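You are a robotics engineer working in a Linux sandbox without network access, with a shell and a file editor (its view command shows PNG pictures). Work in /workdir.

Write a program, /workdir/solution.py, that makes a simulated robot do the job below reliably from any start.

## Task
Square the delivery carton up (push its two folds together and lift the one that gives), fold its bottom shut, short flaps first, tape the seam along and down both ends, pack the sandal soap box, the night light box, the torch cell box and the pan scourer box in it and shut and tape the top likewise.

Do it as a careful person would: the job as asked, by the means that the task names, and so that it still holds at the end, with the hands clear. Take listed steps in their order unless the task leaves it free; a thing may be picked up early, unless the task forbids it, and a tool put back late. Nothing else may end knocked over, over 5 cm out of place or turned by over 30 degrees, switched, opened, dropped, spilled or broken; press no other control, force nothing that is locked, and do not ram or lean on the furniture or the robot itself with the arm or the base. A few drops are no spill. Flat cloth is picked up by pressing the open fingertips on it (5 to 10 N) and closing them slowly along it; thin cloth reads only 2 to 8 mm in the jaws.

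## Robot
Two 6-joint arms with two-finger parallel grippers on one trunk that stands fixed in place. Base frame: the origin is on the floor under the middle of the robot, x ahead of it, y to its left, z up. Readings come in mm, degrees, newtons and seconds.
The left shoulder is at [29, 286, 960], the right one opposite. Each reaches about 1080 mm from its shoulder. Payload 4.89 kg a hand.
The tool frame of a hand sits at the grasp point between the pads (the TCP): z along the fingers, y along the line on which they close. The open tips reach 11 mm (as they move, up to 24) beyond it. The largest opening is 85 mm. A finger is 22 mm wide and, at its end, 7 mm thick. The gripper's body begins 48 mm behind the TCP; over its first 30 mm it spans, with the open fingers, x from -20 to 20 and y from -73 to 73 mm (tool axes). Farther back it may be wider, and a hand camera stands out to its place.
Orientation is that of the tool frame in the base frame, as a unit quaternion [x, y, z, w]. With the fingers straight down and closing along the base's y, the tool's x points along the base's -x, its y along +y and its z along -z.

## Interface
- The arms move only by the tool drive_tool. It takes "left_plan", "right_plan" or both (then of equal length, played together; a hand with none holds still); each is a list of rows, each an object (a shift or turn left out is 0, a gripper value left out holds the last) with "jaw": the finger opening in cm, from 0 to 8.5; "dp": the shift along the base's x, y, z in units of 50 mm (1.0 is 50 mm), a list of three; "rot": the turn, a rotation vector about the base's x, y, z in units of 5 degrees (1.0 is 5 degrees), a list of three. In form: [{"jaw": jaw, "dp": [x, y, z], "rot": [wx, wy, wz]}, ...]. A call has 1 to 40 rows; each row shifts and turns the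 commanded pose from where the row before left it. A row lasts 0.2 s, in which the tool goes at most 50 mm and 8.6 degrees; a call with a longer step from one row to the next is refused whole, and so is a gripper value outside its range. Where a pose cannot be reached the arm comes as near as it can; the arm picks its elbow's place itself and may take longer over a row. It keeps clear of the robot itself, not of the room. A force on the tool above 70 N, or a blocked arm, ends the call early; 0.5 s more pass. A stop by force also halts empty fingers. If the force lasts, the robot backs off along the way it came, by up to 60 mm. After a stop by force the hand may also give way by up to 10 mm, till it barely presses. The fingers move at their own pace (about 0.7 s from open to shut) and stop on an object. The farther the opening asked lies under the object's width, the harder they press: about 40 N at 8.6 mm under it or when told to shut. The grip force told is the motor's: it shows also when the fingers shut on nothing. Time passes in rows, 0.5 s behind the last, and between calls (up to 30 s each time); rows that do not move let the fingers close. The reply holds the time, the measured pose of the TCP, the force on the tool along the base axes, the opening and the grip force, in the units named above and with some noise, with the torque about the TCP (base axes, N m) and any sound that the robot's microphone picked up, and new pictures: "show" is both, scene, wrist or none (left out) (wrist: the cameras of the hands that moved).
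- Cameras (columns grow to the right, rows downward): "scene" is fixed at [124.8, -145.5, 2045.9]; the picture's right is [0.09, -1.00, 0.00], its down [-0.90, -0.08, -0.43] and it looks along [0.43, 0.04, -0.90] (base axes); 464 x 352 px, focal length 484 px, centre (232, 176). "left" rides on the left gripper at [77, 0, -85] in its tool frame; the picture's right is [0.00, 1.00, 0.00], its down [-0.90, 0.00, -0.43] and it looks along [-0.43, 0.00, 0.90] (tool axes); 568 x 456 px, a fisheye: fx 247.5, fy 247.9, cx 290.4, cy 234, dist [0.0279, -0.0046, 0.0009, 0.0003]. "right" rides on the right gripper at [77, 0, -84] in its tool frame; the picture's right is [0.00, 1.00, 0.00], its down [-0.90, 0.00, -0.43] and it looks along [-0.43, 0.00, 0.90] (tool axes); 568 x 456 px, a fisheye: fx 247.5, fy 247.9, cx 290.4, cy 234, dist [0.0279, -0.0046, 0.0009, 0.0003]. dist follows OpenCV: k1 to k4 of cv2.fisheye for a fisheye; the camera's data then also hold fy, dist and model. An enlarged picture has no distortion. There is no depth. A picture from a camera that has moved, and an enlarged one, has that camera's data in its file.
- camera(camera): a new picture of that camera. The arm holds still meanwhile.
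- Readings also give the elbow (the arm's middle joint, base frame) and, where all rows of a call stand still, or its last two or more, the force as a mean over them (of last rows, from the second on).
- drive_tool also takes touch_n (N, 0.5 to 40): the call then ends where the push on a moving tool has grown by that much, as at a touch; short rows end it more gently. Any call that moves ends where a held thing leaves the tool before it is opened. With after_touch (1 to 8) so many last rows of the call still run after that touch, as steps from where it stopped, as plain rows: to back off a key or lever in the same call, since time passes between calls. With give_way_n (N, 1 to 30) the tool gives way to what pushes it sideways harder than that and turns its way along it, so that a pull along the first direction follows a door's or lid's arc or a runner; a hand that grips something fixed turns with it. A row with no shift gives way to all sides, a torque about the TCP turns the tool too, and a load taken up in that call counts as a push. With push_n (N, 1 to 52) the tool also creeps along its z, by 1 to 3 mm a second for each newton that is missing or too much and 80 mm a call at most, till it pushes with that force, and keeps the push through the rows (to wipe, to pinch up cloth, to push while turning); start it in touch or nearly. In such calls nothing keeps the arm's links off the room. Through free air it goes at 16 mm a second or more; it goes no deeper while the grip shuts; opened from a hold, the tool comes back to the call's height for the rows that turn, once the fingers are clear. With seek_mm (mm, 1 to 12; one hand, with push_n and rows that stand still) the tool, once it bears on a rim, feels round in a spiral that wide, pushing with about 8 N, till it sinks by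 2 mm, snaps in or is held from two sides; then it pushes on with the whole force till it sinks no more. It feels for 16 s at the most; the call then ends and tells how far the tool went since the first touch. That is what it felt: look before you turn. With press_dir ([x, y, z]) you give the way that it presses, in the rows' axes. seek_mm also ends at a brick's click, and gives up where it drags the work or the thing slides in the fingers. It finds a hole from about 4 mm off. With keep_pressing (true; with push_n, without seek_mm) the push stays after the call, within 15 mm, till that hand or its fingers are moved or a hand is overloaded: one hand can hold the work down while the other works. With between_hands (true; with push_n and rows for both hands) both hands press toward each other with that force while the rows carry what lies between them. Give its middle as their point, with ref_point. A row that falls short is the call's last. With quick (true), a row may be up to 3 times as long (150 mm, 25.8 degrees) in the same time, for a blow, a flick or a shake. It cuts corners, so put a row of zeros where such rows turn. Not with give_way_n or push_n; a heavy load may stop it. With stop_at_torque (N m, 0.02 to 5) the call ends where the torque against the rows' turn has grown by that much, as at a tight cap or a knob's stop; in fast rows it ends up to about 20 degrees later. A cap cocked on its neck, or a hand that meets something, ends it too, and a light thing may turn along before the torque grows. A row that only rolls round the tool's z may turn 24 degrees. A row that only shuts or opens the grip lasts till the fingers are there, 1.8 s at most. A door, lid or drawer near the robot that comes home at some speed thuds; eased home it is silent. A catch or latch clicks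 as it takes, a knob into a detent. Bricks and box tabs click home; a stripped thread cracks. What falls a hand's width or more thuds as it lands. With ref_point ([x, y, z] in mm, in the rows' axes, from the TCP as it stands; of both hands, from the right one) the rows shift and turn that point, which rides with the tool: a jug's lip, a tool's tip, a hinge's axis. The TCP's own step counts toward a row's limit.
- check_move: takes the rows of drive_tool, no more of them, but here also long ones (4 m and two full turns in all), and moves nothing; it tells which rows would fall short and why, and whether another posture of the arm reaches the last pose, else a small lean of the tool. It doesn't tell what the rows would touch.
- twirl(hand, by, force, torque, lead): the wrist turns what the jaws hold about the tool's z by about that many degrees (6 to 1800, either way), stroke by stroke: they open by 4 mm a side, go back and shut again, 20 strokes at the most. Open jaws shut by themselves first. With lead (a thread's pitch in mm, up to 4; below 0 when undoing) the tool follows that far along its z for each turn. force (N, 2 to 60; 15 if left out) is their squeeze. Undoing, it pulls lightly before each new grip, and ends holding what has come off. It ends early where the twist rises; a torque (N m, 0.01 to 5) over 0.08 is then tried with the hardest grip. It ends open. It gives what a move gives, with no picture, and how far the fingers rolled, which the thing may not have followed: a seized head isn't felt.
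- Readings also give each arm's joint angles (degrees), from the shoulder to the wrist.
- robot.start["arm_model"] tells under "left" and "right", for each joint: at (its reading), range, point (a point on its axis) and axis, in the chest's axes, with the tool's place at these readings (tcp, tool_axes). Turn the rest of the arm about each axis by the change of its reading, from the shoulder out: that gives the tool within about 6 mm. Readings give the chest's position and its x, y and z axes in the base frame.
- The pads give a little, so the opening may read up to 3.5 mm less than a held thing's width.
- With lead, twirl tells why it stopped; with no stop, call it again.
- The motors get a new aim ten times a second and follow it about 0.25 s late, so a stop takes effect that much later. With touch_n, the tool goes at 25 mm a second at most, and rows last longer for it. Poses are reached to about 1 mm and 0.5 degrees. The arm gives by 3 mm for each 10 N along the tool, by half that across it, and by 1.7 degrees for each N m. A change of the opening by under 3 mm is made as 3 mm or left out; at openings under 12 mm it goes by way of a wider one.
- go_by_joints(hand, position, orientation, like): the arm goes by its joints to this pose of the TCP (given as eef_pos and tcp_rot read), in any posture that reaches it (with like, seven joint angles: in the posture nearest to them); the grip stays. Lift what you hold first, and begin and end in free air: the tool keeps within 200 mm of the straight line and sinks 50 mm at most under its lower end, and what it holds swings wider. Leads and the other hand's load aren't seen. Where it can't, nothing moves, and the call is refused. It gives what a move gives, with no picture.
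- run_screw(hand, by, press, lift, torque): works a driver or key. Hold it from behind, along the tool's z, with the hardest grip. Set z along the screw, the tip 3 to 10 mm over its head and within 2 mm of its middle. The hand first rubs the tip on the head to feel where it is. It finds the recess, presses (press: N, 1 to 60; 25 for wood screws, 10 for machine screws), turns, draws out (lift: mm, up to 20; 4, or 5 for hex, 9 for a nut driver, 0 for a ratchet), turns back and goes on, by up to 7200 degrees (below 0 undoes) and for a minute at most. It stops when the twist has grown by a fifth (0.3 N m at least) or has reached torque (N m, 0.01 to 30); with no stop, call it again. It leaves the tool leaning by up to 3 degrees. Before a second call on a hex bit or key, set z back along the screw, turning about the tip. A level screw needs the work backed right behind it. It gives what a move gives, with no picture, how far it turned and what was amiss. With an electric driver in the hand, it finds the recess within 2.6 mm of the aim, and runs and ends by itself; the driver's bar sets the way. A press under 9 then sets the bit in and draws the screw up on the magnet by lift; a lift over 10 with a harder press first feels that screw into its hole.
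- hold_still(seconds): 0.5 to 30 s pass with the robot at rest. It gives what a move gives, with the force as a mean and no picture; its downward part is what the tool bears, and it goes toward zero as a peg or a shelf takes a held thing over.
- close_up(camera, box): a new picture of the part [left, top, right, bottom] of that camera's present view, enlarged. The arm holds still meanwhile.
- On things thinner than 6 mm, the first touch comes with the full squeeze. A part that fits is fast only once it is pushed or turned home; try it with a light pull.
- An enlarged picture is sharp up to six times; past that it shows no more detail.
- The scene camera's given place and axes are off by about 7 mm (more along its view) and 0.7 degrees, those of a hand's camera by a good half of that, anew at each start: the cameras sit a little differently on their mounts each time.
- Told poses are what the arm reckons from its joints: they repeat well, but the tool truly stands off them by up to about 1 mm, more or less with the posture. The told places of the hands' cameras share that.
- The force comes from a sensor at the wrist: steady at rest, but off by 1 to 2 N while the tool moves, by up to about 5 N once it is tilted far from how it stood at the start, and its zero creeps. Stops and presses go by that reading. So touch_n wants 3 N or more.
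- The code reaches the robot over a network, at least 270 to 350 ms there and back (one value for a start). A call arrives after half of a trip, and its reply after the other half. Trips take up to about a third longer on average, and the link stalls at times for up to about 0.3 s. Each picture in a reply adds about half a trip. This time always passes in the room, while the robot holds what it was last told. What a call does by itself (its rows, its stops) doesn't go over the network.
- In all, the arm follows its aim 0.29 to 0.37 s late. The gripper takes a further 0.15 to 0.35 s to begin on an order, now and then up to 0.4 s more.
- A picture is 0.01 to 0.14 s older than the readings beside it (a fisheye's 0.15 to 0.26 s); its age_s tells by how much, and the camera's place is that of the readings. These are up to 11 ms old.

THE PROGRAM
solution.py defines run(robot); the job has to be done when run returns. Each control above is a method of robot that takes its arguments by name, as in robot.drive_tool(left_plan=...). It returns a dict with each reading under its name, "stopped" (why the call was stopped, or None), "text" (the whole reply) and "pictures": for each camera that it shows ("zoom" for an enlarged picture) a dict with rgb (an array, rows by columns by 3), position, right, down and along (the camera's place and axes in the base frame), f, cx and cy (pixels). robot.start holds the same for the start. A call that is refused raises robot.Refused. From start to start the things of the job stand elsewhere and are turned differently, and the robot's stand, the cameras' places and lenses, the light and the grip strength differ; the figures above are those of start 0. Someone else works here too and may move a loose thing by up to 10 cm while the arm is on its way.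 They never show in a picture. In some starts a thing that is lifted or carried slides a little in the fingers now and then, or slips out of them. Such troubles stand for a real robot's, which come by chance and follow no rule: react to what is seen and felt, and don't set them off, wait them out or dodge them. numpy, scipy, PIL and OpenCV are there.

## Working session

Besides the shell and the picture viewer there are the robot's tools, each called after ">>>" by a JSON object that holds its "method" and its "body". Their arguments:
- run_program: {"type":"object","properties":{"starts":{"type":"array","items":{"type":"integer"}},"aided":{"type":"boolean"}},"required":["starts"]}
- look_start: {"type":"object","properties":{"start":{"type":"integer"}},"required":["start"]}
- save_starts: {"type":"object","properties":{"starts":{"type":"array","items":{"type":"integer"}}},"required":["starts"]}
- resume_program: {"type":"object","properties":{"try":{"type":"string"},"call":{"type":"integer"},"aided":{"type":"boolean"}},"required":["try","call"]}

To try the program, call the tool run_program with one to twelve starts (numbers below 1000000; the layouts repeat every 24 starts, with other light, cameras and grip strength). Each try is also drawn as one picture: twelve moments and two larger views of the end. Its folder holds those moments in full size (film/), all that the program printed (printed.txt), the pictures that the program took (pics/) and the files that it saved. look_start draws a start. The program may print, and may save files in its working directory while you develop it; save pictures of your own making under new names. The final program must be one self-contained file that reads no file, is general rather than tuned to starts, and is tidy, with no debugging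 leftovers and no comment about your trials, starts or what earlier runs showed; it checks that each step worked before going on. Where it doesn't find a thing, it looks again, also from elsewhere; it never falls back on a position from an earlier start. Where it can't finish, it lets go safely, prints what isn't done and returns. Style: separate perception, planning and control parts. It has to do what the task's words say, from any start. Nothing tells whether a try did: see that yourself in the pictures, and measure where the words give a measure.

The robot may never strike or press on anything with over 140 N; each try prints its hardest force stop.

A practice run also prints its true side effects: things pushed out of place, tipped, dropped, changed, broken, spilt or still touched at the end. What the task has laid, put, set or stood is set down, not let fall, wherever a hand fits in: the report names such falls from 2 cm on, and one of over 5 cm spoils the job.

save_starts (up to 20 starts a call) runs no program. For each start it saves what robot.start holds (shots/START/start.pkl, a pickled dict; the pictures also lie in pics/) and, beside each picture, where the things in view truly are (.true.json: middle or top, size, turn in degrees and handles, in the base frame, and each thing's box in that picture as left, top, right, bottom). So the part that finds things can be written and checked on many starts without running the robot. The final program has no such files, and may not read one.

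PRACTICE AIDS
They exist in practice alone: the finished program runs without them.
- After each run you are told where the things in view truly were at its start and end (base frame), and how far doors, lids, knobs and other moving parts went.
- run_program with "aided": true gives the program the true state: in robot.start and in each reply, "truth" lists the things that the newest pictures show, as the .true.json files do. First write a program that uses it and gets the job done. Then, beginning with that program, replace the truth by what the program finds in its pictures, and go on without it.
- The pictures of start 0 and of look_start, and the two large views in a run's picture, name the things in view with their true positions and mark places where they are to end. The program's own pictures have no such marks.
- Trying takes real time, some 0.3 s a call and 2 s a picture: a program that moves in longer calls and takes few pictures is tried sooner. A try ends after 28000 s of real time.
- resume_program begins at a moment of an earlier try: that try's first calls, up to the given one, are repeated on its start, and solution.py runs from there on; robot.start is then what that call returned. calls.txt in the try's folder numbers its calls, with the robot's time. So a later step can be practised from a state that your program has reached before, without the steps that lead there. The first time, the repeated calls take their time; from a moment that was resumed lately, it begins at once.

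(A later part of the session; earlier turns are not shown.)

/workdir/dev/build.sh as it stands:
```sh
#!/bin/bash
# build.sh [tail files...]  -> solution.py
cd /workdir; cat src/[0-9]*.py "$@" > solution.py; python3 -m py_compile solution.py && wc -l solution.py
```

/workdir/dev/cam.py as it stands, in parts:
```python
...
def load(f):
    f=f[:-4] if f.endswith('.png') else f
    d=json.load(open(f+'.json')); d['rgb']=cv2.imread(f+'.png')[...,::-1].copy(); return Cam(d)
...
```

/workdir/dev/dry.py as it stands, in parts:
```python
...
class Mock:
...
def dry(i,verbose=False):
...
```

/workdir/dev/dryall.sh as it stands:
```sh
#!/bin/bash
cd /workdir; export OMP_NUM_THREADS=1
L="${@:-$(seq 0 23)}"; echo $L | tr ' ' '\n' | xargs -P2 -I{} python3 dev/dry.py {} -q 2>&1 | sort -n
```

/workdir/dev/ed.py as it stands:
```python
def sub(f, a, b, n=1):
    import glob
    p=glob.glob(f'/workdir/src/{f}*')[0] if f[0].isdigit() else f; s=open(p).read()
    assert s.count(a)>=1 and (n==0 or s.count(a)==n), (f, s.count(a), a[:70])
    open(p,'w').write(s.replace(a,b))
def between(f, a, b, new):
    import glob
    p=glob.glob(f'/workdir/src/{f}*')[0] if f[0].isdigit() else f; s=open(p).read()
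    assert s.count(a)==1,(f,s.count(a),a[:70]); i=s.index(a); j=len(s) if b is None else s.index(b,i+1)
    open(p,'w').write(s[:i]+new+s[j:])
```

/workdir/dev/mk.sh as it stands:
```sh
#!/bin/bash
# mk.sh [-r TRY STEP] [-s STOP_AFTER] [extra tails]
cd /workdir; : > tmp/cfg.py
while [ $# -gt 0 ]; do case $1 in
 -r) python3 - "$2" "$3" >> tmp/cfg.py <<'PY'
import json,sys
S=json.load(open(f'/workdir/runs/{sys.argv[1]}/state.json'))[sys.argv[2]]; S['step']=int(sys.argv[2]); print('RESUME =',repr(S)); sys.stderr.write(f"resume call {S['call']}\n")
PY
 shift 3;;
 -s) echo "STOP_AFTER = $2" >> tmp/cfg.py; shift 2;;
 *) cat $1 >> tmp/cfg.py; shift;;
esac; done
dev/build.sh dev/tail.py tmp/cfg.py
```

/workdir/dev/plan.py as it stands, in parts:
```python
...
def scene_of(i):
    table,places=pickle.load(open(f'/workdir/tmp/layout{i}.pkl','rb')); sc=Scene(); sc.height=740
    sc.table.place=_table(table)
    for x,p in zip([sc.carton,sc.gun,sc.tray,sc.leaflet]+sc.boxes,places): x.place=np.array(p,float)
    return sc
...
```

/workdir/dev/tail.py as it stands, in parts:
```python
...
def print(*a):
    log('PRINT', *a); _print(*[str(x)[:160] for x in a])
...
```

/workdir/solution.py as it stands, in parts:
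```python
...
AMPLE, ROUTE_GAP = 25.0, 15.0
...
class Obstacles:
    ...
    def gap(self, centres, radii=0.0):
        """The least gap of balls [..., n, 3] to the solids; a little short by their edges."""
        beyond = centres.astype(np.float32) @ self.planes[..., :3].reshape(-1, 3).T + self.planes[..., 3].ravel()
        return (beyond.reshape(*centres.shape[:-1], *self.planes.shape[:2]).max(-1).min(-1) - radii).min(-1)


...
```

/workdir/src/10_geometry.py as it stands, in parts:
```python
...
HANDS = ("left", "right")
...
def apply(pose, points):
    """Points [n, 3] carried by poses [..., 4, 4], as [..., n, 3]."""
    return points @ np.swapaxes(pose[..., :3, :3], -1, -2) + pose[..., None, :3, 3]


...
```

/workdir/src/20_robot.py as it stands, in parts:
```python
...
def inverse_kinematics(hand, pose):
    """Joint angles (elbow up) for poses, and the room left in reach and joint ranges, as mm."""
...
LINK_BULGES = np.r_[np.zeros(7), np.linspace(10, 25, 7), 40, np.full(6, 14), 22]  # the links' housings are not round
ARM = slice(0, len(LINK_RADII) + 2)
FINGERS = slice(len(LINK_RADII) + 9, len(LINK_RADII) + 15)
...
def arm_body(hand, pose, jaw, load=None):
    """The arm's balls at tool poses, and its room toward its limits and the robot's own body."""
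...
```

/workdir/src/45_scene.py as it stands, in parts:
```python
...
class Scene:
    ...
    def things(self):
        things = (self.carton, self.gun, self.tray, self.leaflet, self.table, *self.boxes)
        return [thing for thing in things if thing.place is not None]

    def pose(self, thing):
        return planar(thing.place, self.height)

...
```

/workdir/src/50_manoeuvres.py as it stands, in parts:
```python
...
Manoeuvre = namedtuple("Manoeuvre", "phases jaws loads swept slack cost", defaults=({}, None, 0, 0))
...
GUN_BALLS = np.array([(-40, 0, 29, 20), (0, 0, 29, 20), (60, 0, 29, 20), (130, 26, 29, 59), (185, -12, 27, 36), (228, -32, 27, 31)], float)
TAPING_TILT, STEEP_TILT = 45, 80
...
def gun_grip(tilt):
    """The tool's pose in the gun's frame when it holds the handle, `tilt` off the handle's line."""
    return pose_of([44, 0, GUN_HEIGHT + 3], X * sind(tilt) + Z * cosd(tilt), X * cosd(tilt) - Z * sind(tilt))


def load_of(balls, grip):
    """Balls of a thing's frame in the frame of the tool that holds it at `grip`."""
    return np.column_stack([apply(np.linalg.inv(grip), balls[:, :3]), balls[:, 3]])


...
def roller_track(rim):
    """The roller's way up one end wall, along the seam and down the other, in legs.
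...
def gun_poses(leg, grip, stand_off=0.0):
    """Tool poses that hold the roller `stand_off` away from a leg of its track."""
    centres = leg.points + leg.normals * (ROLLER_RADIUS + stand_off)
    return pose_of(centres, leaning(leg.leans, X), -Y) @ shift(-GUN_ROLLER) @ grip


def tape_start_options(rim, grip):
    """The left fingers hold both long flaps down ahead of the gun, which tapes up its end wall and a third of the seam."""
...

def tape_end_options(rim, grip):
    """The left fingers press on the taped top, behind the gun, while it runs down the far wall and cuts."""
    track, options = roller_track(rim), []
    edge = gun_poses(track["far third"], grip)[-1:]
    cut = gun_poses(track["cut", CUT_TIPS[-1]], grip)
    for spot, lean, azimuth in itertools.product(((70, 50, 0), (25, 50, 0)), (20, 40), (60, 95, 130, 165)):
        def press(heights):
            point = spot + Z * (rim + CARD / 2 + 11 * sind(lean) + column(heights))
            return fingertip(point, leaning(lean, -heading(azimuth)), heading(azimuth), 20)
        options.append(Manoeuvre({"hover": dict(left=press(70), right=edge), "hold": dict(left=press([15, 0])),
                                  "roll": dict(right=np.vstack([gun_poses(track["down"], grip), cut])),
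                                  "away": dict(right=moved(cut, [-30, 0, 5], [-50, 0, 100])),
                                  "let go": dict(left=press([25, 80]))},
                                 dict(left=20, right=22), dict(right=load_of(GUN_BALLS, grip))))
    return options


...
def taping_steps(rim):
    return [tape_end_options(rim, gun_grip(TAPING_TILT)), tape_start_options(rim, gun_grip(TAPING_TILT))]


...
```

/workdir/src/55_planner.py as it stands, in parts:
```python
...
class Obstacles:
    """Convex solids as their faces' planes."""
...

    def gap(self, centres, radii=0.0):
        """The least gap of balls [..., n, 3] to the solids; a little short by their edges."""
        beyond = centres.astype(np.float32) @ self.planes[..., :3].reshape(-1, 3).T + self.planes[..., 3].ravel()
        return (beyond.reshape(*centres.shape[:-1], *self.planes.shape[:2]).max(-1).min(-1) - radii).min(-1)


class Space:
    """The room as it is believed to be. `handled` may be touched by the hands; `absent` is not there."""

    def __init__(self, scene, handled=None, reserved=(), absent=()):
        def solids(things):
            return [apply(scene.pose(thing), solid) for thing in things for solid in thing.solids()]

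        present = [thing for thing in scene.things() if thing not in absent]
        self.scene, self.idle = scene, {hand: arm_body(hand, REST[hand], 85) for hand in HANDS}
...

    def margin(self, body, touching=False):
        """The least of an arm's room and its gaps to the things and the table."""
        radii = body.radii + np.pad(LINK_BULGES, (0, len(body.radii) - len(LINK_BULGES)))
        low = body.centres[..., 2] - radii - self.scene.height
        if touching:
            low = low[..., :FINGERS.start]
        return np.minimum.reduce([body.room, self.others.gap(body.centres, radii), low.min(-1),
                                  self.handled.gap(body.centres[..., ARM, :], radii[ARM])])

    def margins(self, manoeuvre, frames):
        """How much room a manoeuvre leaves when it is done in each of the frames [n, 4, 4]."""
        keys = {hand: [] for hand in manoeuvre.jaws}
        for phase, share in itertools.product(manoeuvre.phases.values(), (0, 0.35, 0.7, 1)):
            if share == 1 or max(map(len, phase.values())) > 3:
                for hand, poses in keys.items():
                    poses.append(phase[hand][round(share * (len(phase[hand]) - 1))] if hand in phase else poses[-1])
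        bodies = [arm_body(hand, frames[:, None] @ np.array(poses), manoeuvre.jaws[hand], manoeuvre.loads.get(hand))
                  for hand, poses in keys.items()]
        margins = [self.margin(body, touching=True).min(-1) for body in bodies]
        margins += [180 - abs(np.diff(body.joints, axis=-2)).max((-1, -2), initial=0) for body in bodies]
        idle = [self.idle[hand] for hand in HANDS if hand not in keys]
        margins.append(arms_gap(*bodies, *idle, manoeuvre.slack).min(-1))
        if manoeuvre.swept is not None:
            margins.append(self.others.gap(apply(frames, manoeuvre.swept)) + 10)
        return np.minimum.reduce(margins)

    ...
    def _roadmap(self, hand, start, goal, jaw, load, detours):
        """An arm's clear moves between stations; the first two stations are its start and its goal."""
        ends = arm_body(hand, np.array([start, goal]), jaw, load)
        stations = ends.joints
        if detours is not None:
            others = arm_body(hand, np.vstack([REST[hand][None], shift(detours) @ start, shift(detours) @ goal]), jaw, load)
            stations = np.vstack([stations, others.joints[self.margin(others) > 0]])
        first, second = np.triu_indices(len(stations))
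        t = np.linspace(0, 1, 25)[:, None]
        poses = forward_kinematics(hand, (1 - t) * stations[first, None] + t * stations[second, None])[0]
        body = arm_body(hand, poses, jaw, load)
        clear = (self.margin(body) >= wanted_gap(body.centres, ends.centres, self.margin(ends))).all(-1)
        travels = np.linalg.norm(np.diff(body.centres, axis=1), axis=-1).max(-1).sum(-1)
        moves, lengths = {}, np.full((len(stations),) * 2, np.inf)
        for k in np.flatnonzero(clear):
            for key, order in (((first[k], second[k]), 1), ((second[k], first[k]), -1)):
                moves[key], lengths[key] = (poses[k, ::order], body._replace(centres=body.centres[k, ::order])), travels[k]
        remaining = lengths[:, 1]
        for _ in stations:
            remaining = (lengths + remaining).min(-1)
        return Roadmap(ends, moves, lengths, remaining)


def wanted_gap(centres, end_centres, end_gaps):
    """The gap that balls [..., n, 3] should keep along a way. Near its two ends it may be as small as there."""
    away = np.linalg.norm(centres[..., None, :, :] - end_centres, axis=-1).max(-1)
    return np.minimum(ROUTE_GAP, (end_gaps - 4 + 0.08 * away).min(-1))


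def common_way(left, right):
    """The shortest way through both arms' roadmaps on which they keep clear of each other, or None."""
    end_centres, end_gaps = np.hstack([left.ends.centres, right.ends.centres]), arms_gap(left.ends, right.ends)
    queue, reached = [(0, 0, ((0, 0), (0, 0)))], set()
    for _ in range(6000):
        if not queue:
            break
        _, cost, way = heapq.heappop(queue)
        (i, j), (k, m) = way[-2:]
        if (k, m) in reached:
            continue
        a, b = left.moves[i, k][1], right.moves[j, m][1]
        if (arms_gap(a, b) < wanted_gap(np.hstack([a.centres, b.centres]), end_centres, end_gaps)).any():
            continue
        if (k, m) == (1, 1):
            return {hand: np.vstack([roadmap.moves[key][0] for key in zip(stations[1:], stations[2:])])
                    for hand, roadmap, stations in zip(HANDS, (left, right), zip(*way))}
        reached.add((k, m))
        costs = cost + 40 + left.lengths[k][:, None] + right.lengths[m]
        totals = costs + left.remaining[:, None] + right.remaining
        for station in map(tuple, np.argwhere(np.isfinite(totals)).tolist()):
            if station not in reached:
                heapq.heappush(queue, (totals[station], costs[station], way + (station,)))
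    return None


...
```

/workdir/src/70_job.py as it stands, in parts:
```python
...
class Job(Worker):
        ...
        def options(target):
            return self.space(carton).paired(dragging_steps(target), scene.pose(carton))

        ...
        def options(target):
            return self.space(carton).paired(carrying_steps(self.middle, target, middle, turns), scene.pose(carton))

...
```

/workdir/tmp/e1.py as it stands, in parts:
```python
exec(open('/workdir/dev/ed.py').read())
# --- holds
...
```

View /workdir/tmp/m.png

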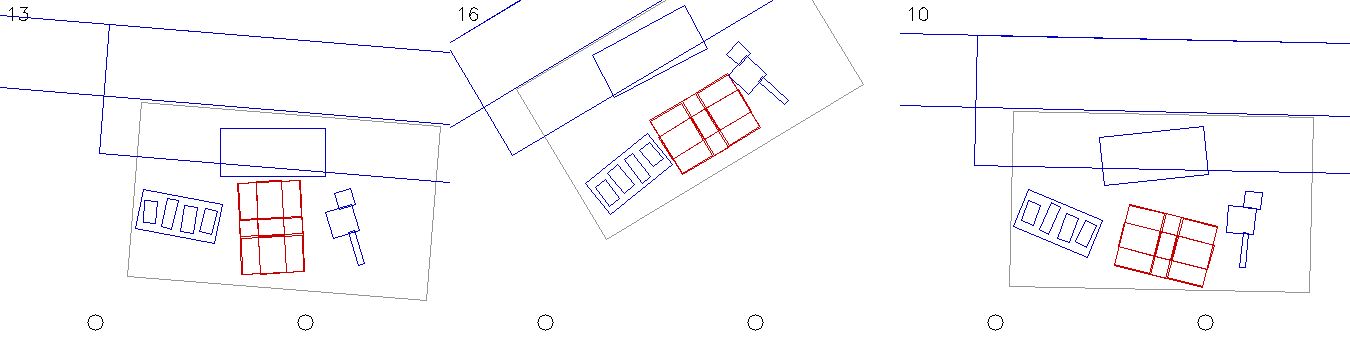

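```bash
cd /workdir && cat > tmp/d13b.py <<'EOF'
import sys; sys.argv=['x']
exec(open('/workdir/dev/plan.py').read())
sc=scene_of(13); starts,goals,jaws,loads,still=pickle.load(open('/workdir/tmp/route13.pkl','rb'))
b=arm_body('right',goals['right'],70); r=b.radii+np.pad(LINK_BULGES,(0,len(b.radii)-len(LINK_BULGES)))
print(goals['right'].round(2).tolist())
for t in sc.things():
    O=Obstacles([apply(sc.pose(t),s) for s in t.solids()]); g=np.array([O.gap(b.centres[k:k+1],r[k:k+1]) for k in range(len(r))]); print(t.name,g.min().round(),g.argmin(),b.centres[g.argmin()],r[g.argmin()])
print((b.centres[:,2]-r-740).round())
EOF
OMP_NUM_THREADS=1 python3 tmp/d13b.py; sed -n 1,45p src/20_robot.py
```

```text
[[-0.37, 0.93, 0.08, 359.95], [0.59, 0.16, 0.79, -395.66], [0.72, 0.34, -0.6, 929.75], [0.0, 0.0, 0.0, 1.0]]
carton 150.0 35 [ 325.3 -397.1  913.1] 11.0
tape gun 118.0 31 [ 311.  -429.2  932. ] 16.0
tray 243.0 1 [ 162.8 -326.1 1043. ] 61.6
leaflet 303.0 34 [ 395.6 -384.7  939.1] 11.0
table 251.0 21 [ 338.4 -600.1 1085.6] 63.0
torch cell box 313.0 2 [ 152.2 -310.9 1126. ] 61.2
night light box 404.0 3 [ 141.7 -295.8 1208.9] 60.8
sandal soap box 435.0 3 [ 141.7 -295.8 1208.9] 60.8
pan scourer box 271.0 1 [ 162.8 -326.1 1043. ] 61.6
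[158. 241. 325. 408. 492. 575. 560. 573. 539. 506. 472. 438. 404. 371. 325. 351. 351. 351. 363. 322. 280. 283. 270. 234. 213. 288. 280. 205. 227. 191. 210. 176. 196. 169. 188. 162.]
# ======================================================================================
# The robot's model: joints, and balls that cover each arm (the left mirrors the right)
# ======================================================================================
SHOULDER = np.array([60.0, -420.0, 960.0])
SIDESTEP, UPPER_ARM, FOREARM, WRIST, TOOL = 134.0, 425.0, 392.0, 100.0, 242.0
JOINT_LOW = np.array([-120, -48, 12, -64, 12, -173])
JOINT_HIGH = np.array([120, 110, 158, 269, 145, 173])
MIRROR = {"left": np.array([1.0, -1.0, 1.0]), "right": np.ones(3)}


def tip_length(jaw):
    """How far the fingertips stand beyond the TCP."""
    return np.interp(jaw, [0, 20, 40, 52, 60, 70, 85], [24, 23.5, 21.7, 20, 18.5, 16, 11])


def inverse_kinematics(hand, pose):
    """Joint angles (elbow up) for poses, and the room left in reach and joint ranges, as mm."""
    x, z, tcp = (pose[..., :3, k] * MIRROR[hand] for k in (0, 2, 3))
    wrist = tcp - TOOL * z - SHOULDER
    radius = np.hypot(wrist[..., 0], wrist[..., 1])
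    q1 = np.degrees(np.arctan2(wrist[..., 1], wrist[..., 0]) - np.arcsin(np.minimum(SIDESTEP / radius, 1)))
    ahead, side = heading(q1), heading(q1 + 90)
    link = unit(np.cross(z, side))
    end = wrist - WRIST * link
    out, up = dot(end, ahead), end[..., 2]
    span = np.hypot(out, up)
    q3 = np.arccos(np.clip((span ** 2 - UPPER_ARM ** 2 - FOREARM ** 2) / (2 * UPPER_ARM * FOREARM), -1, 1))
    q2 = np.arctan2(out, up) - np.arctan2(FOREARM * np.sin(q3), UPPER_ARM + FOREARM * np.cos(q3))
    q4 = q2 + q3 - np.arctan2(-link[..., 2], dot(link, ahead))
    q5 = np.arccos(np.clip(dot(z, side), -1, 1))
    q6 = np.arctan2(dot(x, np.cross(link, z)), -dot(x, link))
    joints = np.concatenate([q1[..., None], np.degrees(np.stack([q2, q3, q4, q5, q6], -1))], -1)
    within = 4 * np.minimum(joints - JOINT_LOW, JOINT_HIGH - joints).min(-1)
    return joints, np.minimum.reduce([within, UPPER_ARM + FOREARM - 5 - span, radius - SIDESTEP - 15])


def forward_kinematics(hand, joints):
    """Tool poses for joint angles, and the points [..., 8, 3] between which the links run."""
    q1, q2, q3, q4, q5, q6 = np.moveaxis(np.asarray(joints, float)[..., None], -2, 0)
    ahead, side = heading(q1[..., 0]), heading(q1[..., 0] + 90)
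    elbow = SHOULDER + UPPER_ARM * (ahead * sind(q2) + Z * cosd(q2))
    end = elbow + FOREARM * (ahead * sind(q2 + q3) + Z * cosd(q2 + q3))
    link = ahead * cosd(q2 + q3 - q4) - Z * sind(q2 + q3 - q4)
    z = side * cosd(q5) + np.cross(side, link) * sind(q5)
    x = -link * cosd(q6) + np.cross(link, z) * sind(q6)
```

```bash
cd /workdir && python3 - <<'EOF'
exec(open('/workdir/dev/ed.py').read())
between('55','    def gap(self, centres, radii=0.0):','class Space:','''    def gaps(self, centres, radii=0.0):
        """The gaps of balls [..., n, 3] to the solids; a little short by their edges."""
        beyond = centres.astype(np.float32) @ self.planes[..., :3].reshape(-1, 3).T + self.planes[..., 3].ravel()
        return beyond.reshape(*centres.shape[:-1], *self.planes.shape[:2]).max(-1).min(-1) - radii

    def gap(self, centres, radii=0.0):
        return self.gaps(centres, radii).min(-1)


''')
between('55','    def margin(self, body, touching=False):','    def margins(self','''    def gaps(self, body, touching=False):
        """The gaps of an arm's balls to the things and the table, which the fingers may be `touching`."""
        radii = body.radii + np.pad(LINK_BULGES, (0, len(body.radii) - len(LINK_BULGES)))
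        gaps = body.centres[..., 2] - radii - self.scene.height
        if touching:
            gaps[..., FINGERS.start:] = np.inf
        gaps[..., ARM] = np.minimum(gaps[..., ARM], self.handled.gaps(body.centres[..., ARM, :], radii[ARM]))
        return np.minimum(gaps, self.others.gaps(body.centres, radii))

    def margin(self, body, touching=False):
        return np.minimum(body.room, self.gaps(body, touching).min(-1))

''')
sub('55','''        clear = (self.margin(body) >= wanted_gap(body.centres, ends.centres, self.margin(ends))).all(-1)
''','''        wanted = wanted_gaps(body.centres, ends.centres, self.margin(ends))
        clear = ((self.gaps(body) >= wanted).all(-1) & (body.room >= wanted.max(-1))).all(-1)
''')
between('55','def wanted_gap(centres','def common_way','''def wanted_gaps(centres, end_centres, end_gaps):
    """The gaps that balls [..., n, 3] should keep along a way. Near its two ends they may be as small as the least there."""
    away = np.linalg.norm(centres[..., None, :, :] - end_centres, axis=-1)
    return np.minimum(ROUTE_GAP, (end_gaps[:, None] - 4 + 0.08 * away).min(-2))


''')
sub('55','''wanted_gap(np.hstack([a.centres, b.centres]), end_centres, end_gaps)).any()''','''wanted_gaps(np.hstack([a.centres, b.centres]), end_centres, end_gaps).max(-1)).any()''')
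EOF
dev/dryall.sh 13 3 15 17 21 5; dev/mk.sh
```

```text
3 ok t861 calls222 pics86 cpu55 GUN[40,-80,30] squa[380,-195,-80] stan[355,-95,-20] lay [355,-145,-70] set [430,-195,-40] {} pack the :lift=1
5 ok t812 calls210 pics84 cpu25 squa[626,-128,-30] stan[601,-253,-50] lay [576,-203,-90] set [626,-178,-40] {} pack the :lift=2
13 ok t870 calls229 pics92 cpu84 squa[329,-214,-80] stan[329,-239,-80] fold~[429,-264,-40] lay [379,-289,-60] set [404,-264,-50] tape~[479,-264,-50] {'room': (-19, 'tape the ')} stand the:squeeze=2 lay the c:squeeze=0 pack the :lift=-0
15 ok t831 calls215 pics82 cpu53 GUN[40,-80,15] squa[427,-229,-93] stan[377,-129,-20] lay [502,-154,-90] set [402,-129,-30] {} pack the :lift=2
17 ok t838 calls215 pics82 cpu42 GUN[20,-20,30] squa[410,-221,-97] stan[485,-371,-60] lay [410,-296,-90] set [510,-271,-50] {} pack the :lift=0
21 ok t856 calls223 pics86 cpu34 GUN[0,-40,15] squa[606,-220,-100] stan[581,-270,-50] lay [581,-220,-80] set [581,-245,-50] {} pack the :lift=2
2266 solution.py
```

```bash
cd /workdir && cat > tmp/d13.py <<'EOF'
import sys,traceback; __name__='x'
exec(open('/workdir/dev/dry.py').read())
_n=Mock.note
def n(s,k,v):
    if k=='room' and v<0:
        print(s.step,v,[f'{f.name}:{f.lineno}' for f in traceback.extract_stack()[2:-3]])
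        for h in HANDS: b=arm_body(h,s.c[h],s.w[h]); print(h,s.c[h][:3,3],b.joints,b.room,inverse_kinematics(h,s.c[h])[1])
    _n(s,k,v)
Mock.note=n
dry(13)
EOF
OMP_NUM_THREADS=1 python3 tmp/d13.py
```

```text
tape the bottom -18.504365754533325 ['tape_seam:2000', 'lay_tape:2035', 'roll:1530', '<lambda>:74', '_drive:1523', 'move:1449']
left [ 430.  330. 1180.] [ -6.9 -18.   99.5  81.5  90.   -6.9] 120.02670648753372 120.02670648753372
right [ 360.7 -213.  1112.4] [ -5.1 -52.6 145.8 138.6  65.8 -55.4] -18.504365754533325 -18.504365754533325
tape the bottom -18.504365754533325 ['tape_seam:2000', 'lay_tape:2035', 'roll:1530', '<lambda>:74', '_drive:1523', 'move:1449']
left [ 430.  330. 1180.] [ -6.9 -18.   99.5  81.5  90.   -6.9] 120.02670648753372 120.02670648753372
right [ 256.6 -125.6 1068.5] [ 61.5 -18.1 151.7 186.8 133.4 -33.9] 25.226364187084982 25.226364187084982
13 ok t870 calls229 pics92 cpu74 squa[329,-214,-80] stan[329,-239,-80] fold~[429,-264,-40] lay [379,-289,-60] set [404,-264,-50] tape~[479,-264,-50] {'room': (-19, 'tape the ')} stand the:squeeze=2 lay the c:squeeze=0 pack the :lift=-0
```

```bash
cd /workdir && python3 - <<'EOF'
exec(open('/workdir/dev/ed.py').read())
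sub('50','''def tape_end_options(rim, grip):''','''def tape_middle_options(rim, grip):
    """The gun runs on alone."""
    middle, far = (dict(right=gun_poses(roller_track(rim)[leg], grip)) for leg in ("middle third", "far third"))
    return [Manoeuvre({"middle third": middle, "far third": far}, dict(right=22), dict(right=load_of(GUN_BALLS, grip)))]


def tape_end_options(rim, grip):''')
sub('50','''    return [tape_end_options(rim, gun_grip(TAPING_TILT)), tape_start_options(rim, gun_grip(TAPING_TILT))]''',
'''    return [options(rim, gun_grip(TAPING_TILT)) for options in (tape_middle_options, tape_end_options, tape_start_options)]''')
EOF
dev/dryall.sh 13 3 10 15; dev/mk.sh
```

```text
3 ok t861 calls222 pics86 cpu31 GUN[40,-80,30] squa[380,-195,-80] stan[355,-95,-20] lay [355,-145,-70] set [430,-195,-40] {} pack the :lift=1
10 ok t866 calls222 pics86 cpu36 GUN[20,-80,30] squa[386,-273,-90] stan[486,-348,-60] lay [311,-323,-80] set [411,-123,-30] {} pack the :lift=-0
13 ok t882 calls230 pics92 cpu39 squa[329,-214,-80] stan[329,-239,-80] fold~[404,-164,-30] lay [354,-264,-50] set [379,-239,-60] tape~[479,-264,-50] {'room': (4, 'lay the c')} stand the:squeeze=2 lay the c:squeeze=2 pack the :lift=-0
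15 ok t841 calls215 pics82 cpu32 GUN[40,-80,15] squa[427,-229,-93] stan[402,-104,-20] lay [502,-154,-90] set [402,-129,-30] {} pack the :lift=2
2272 solution.py
```

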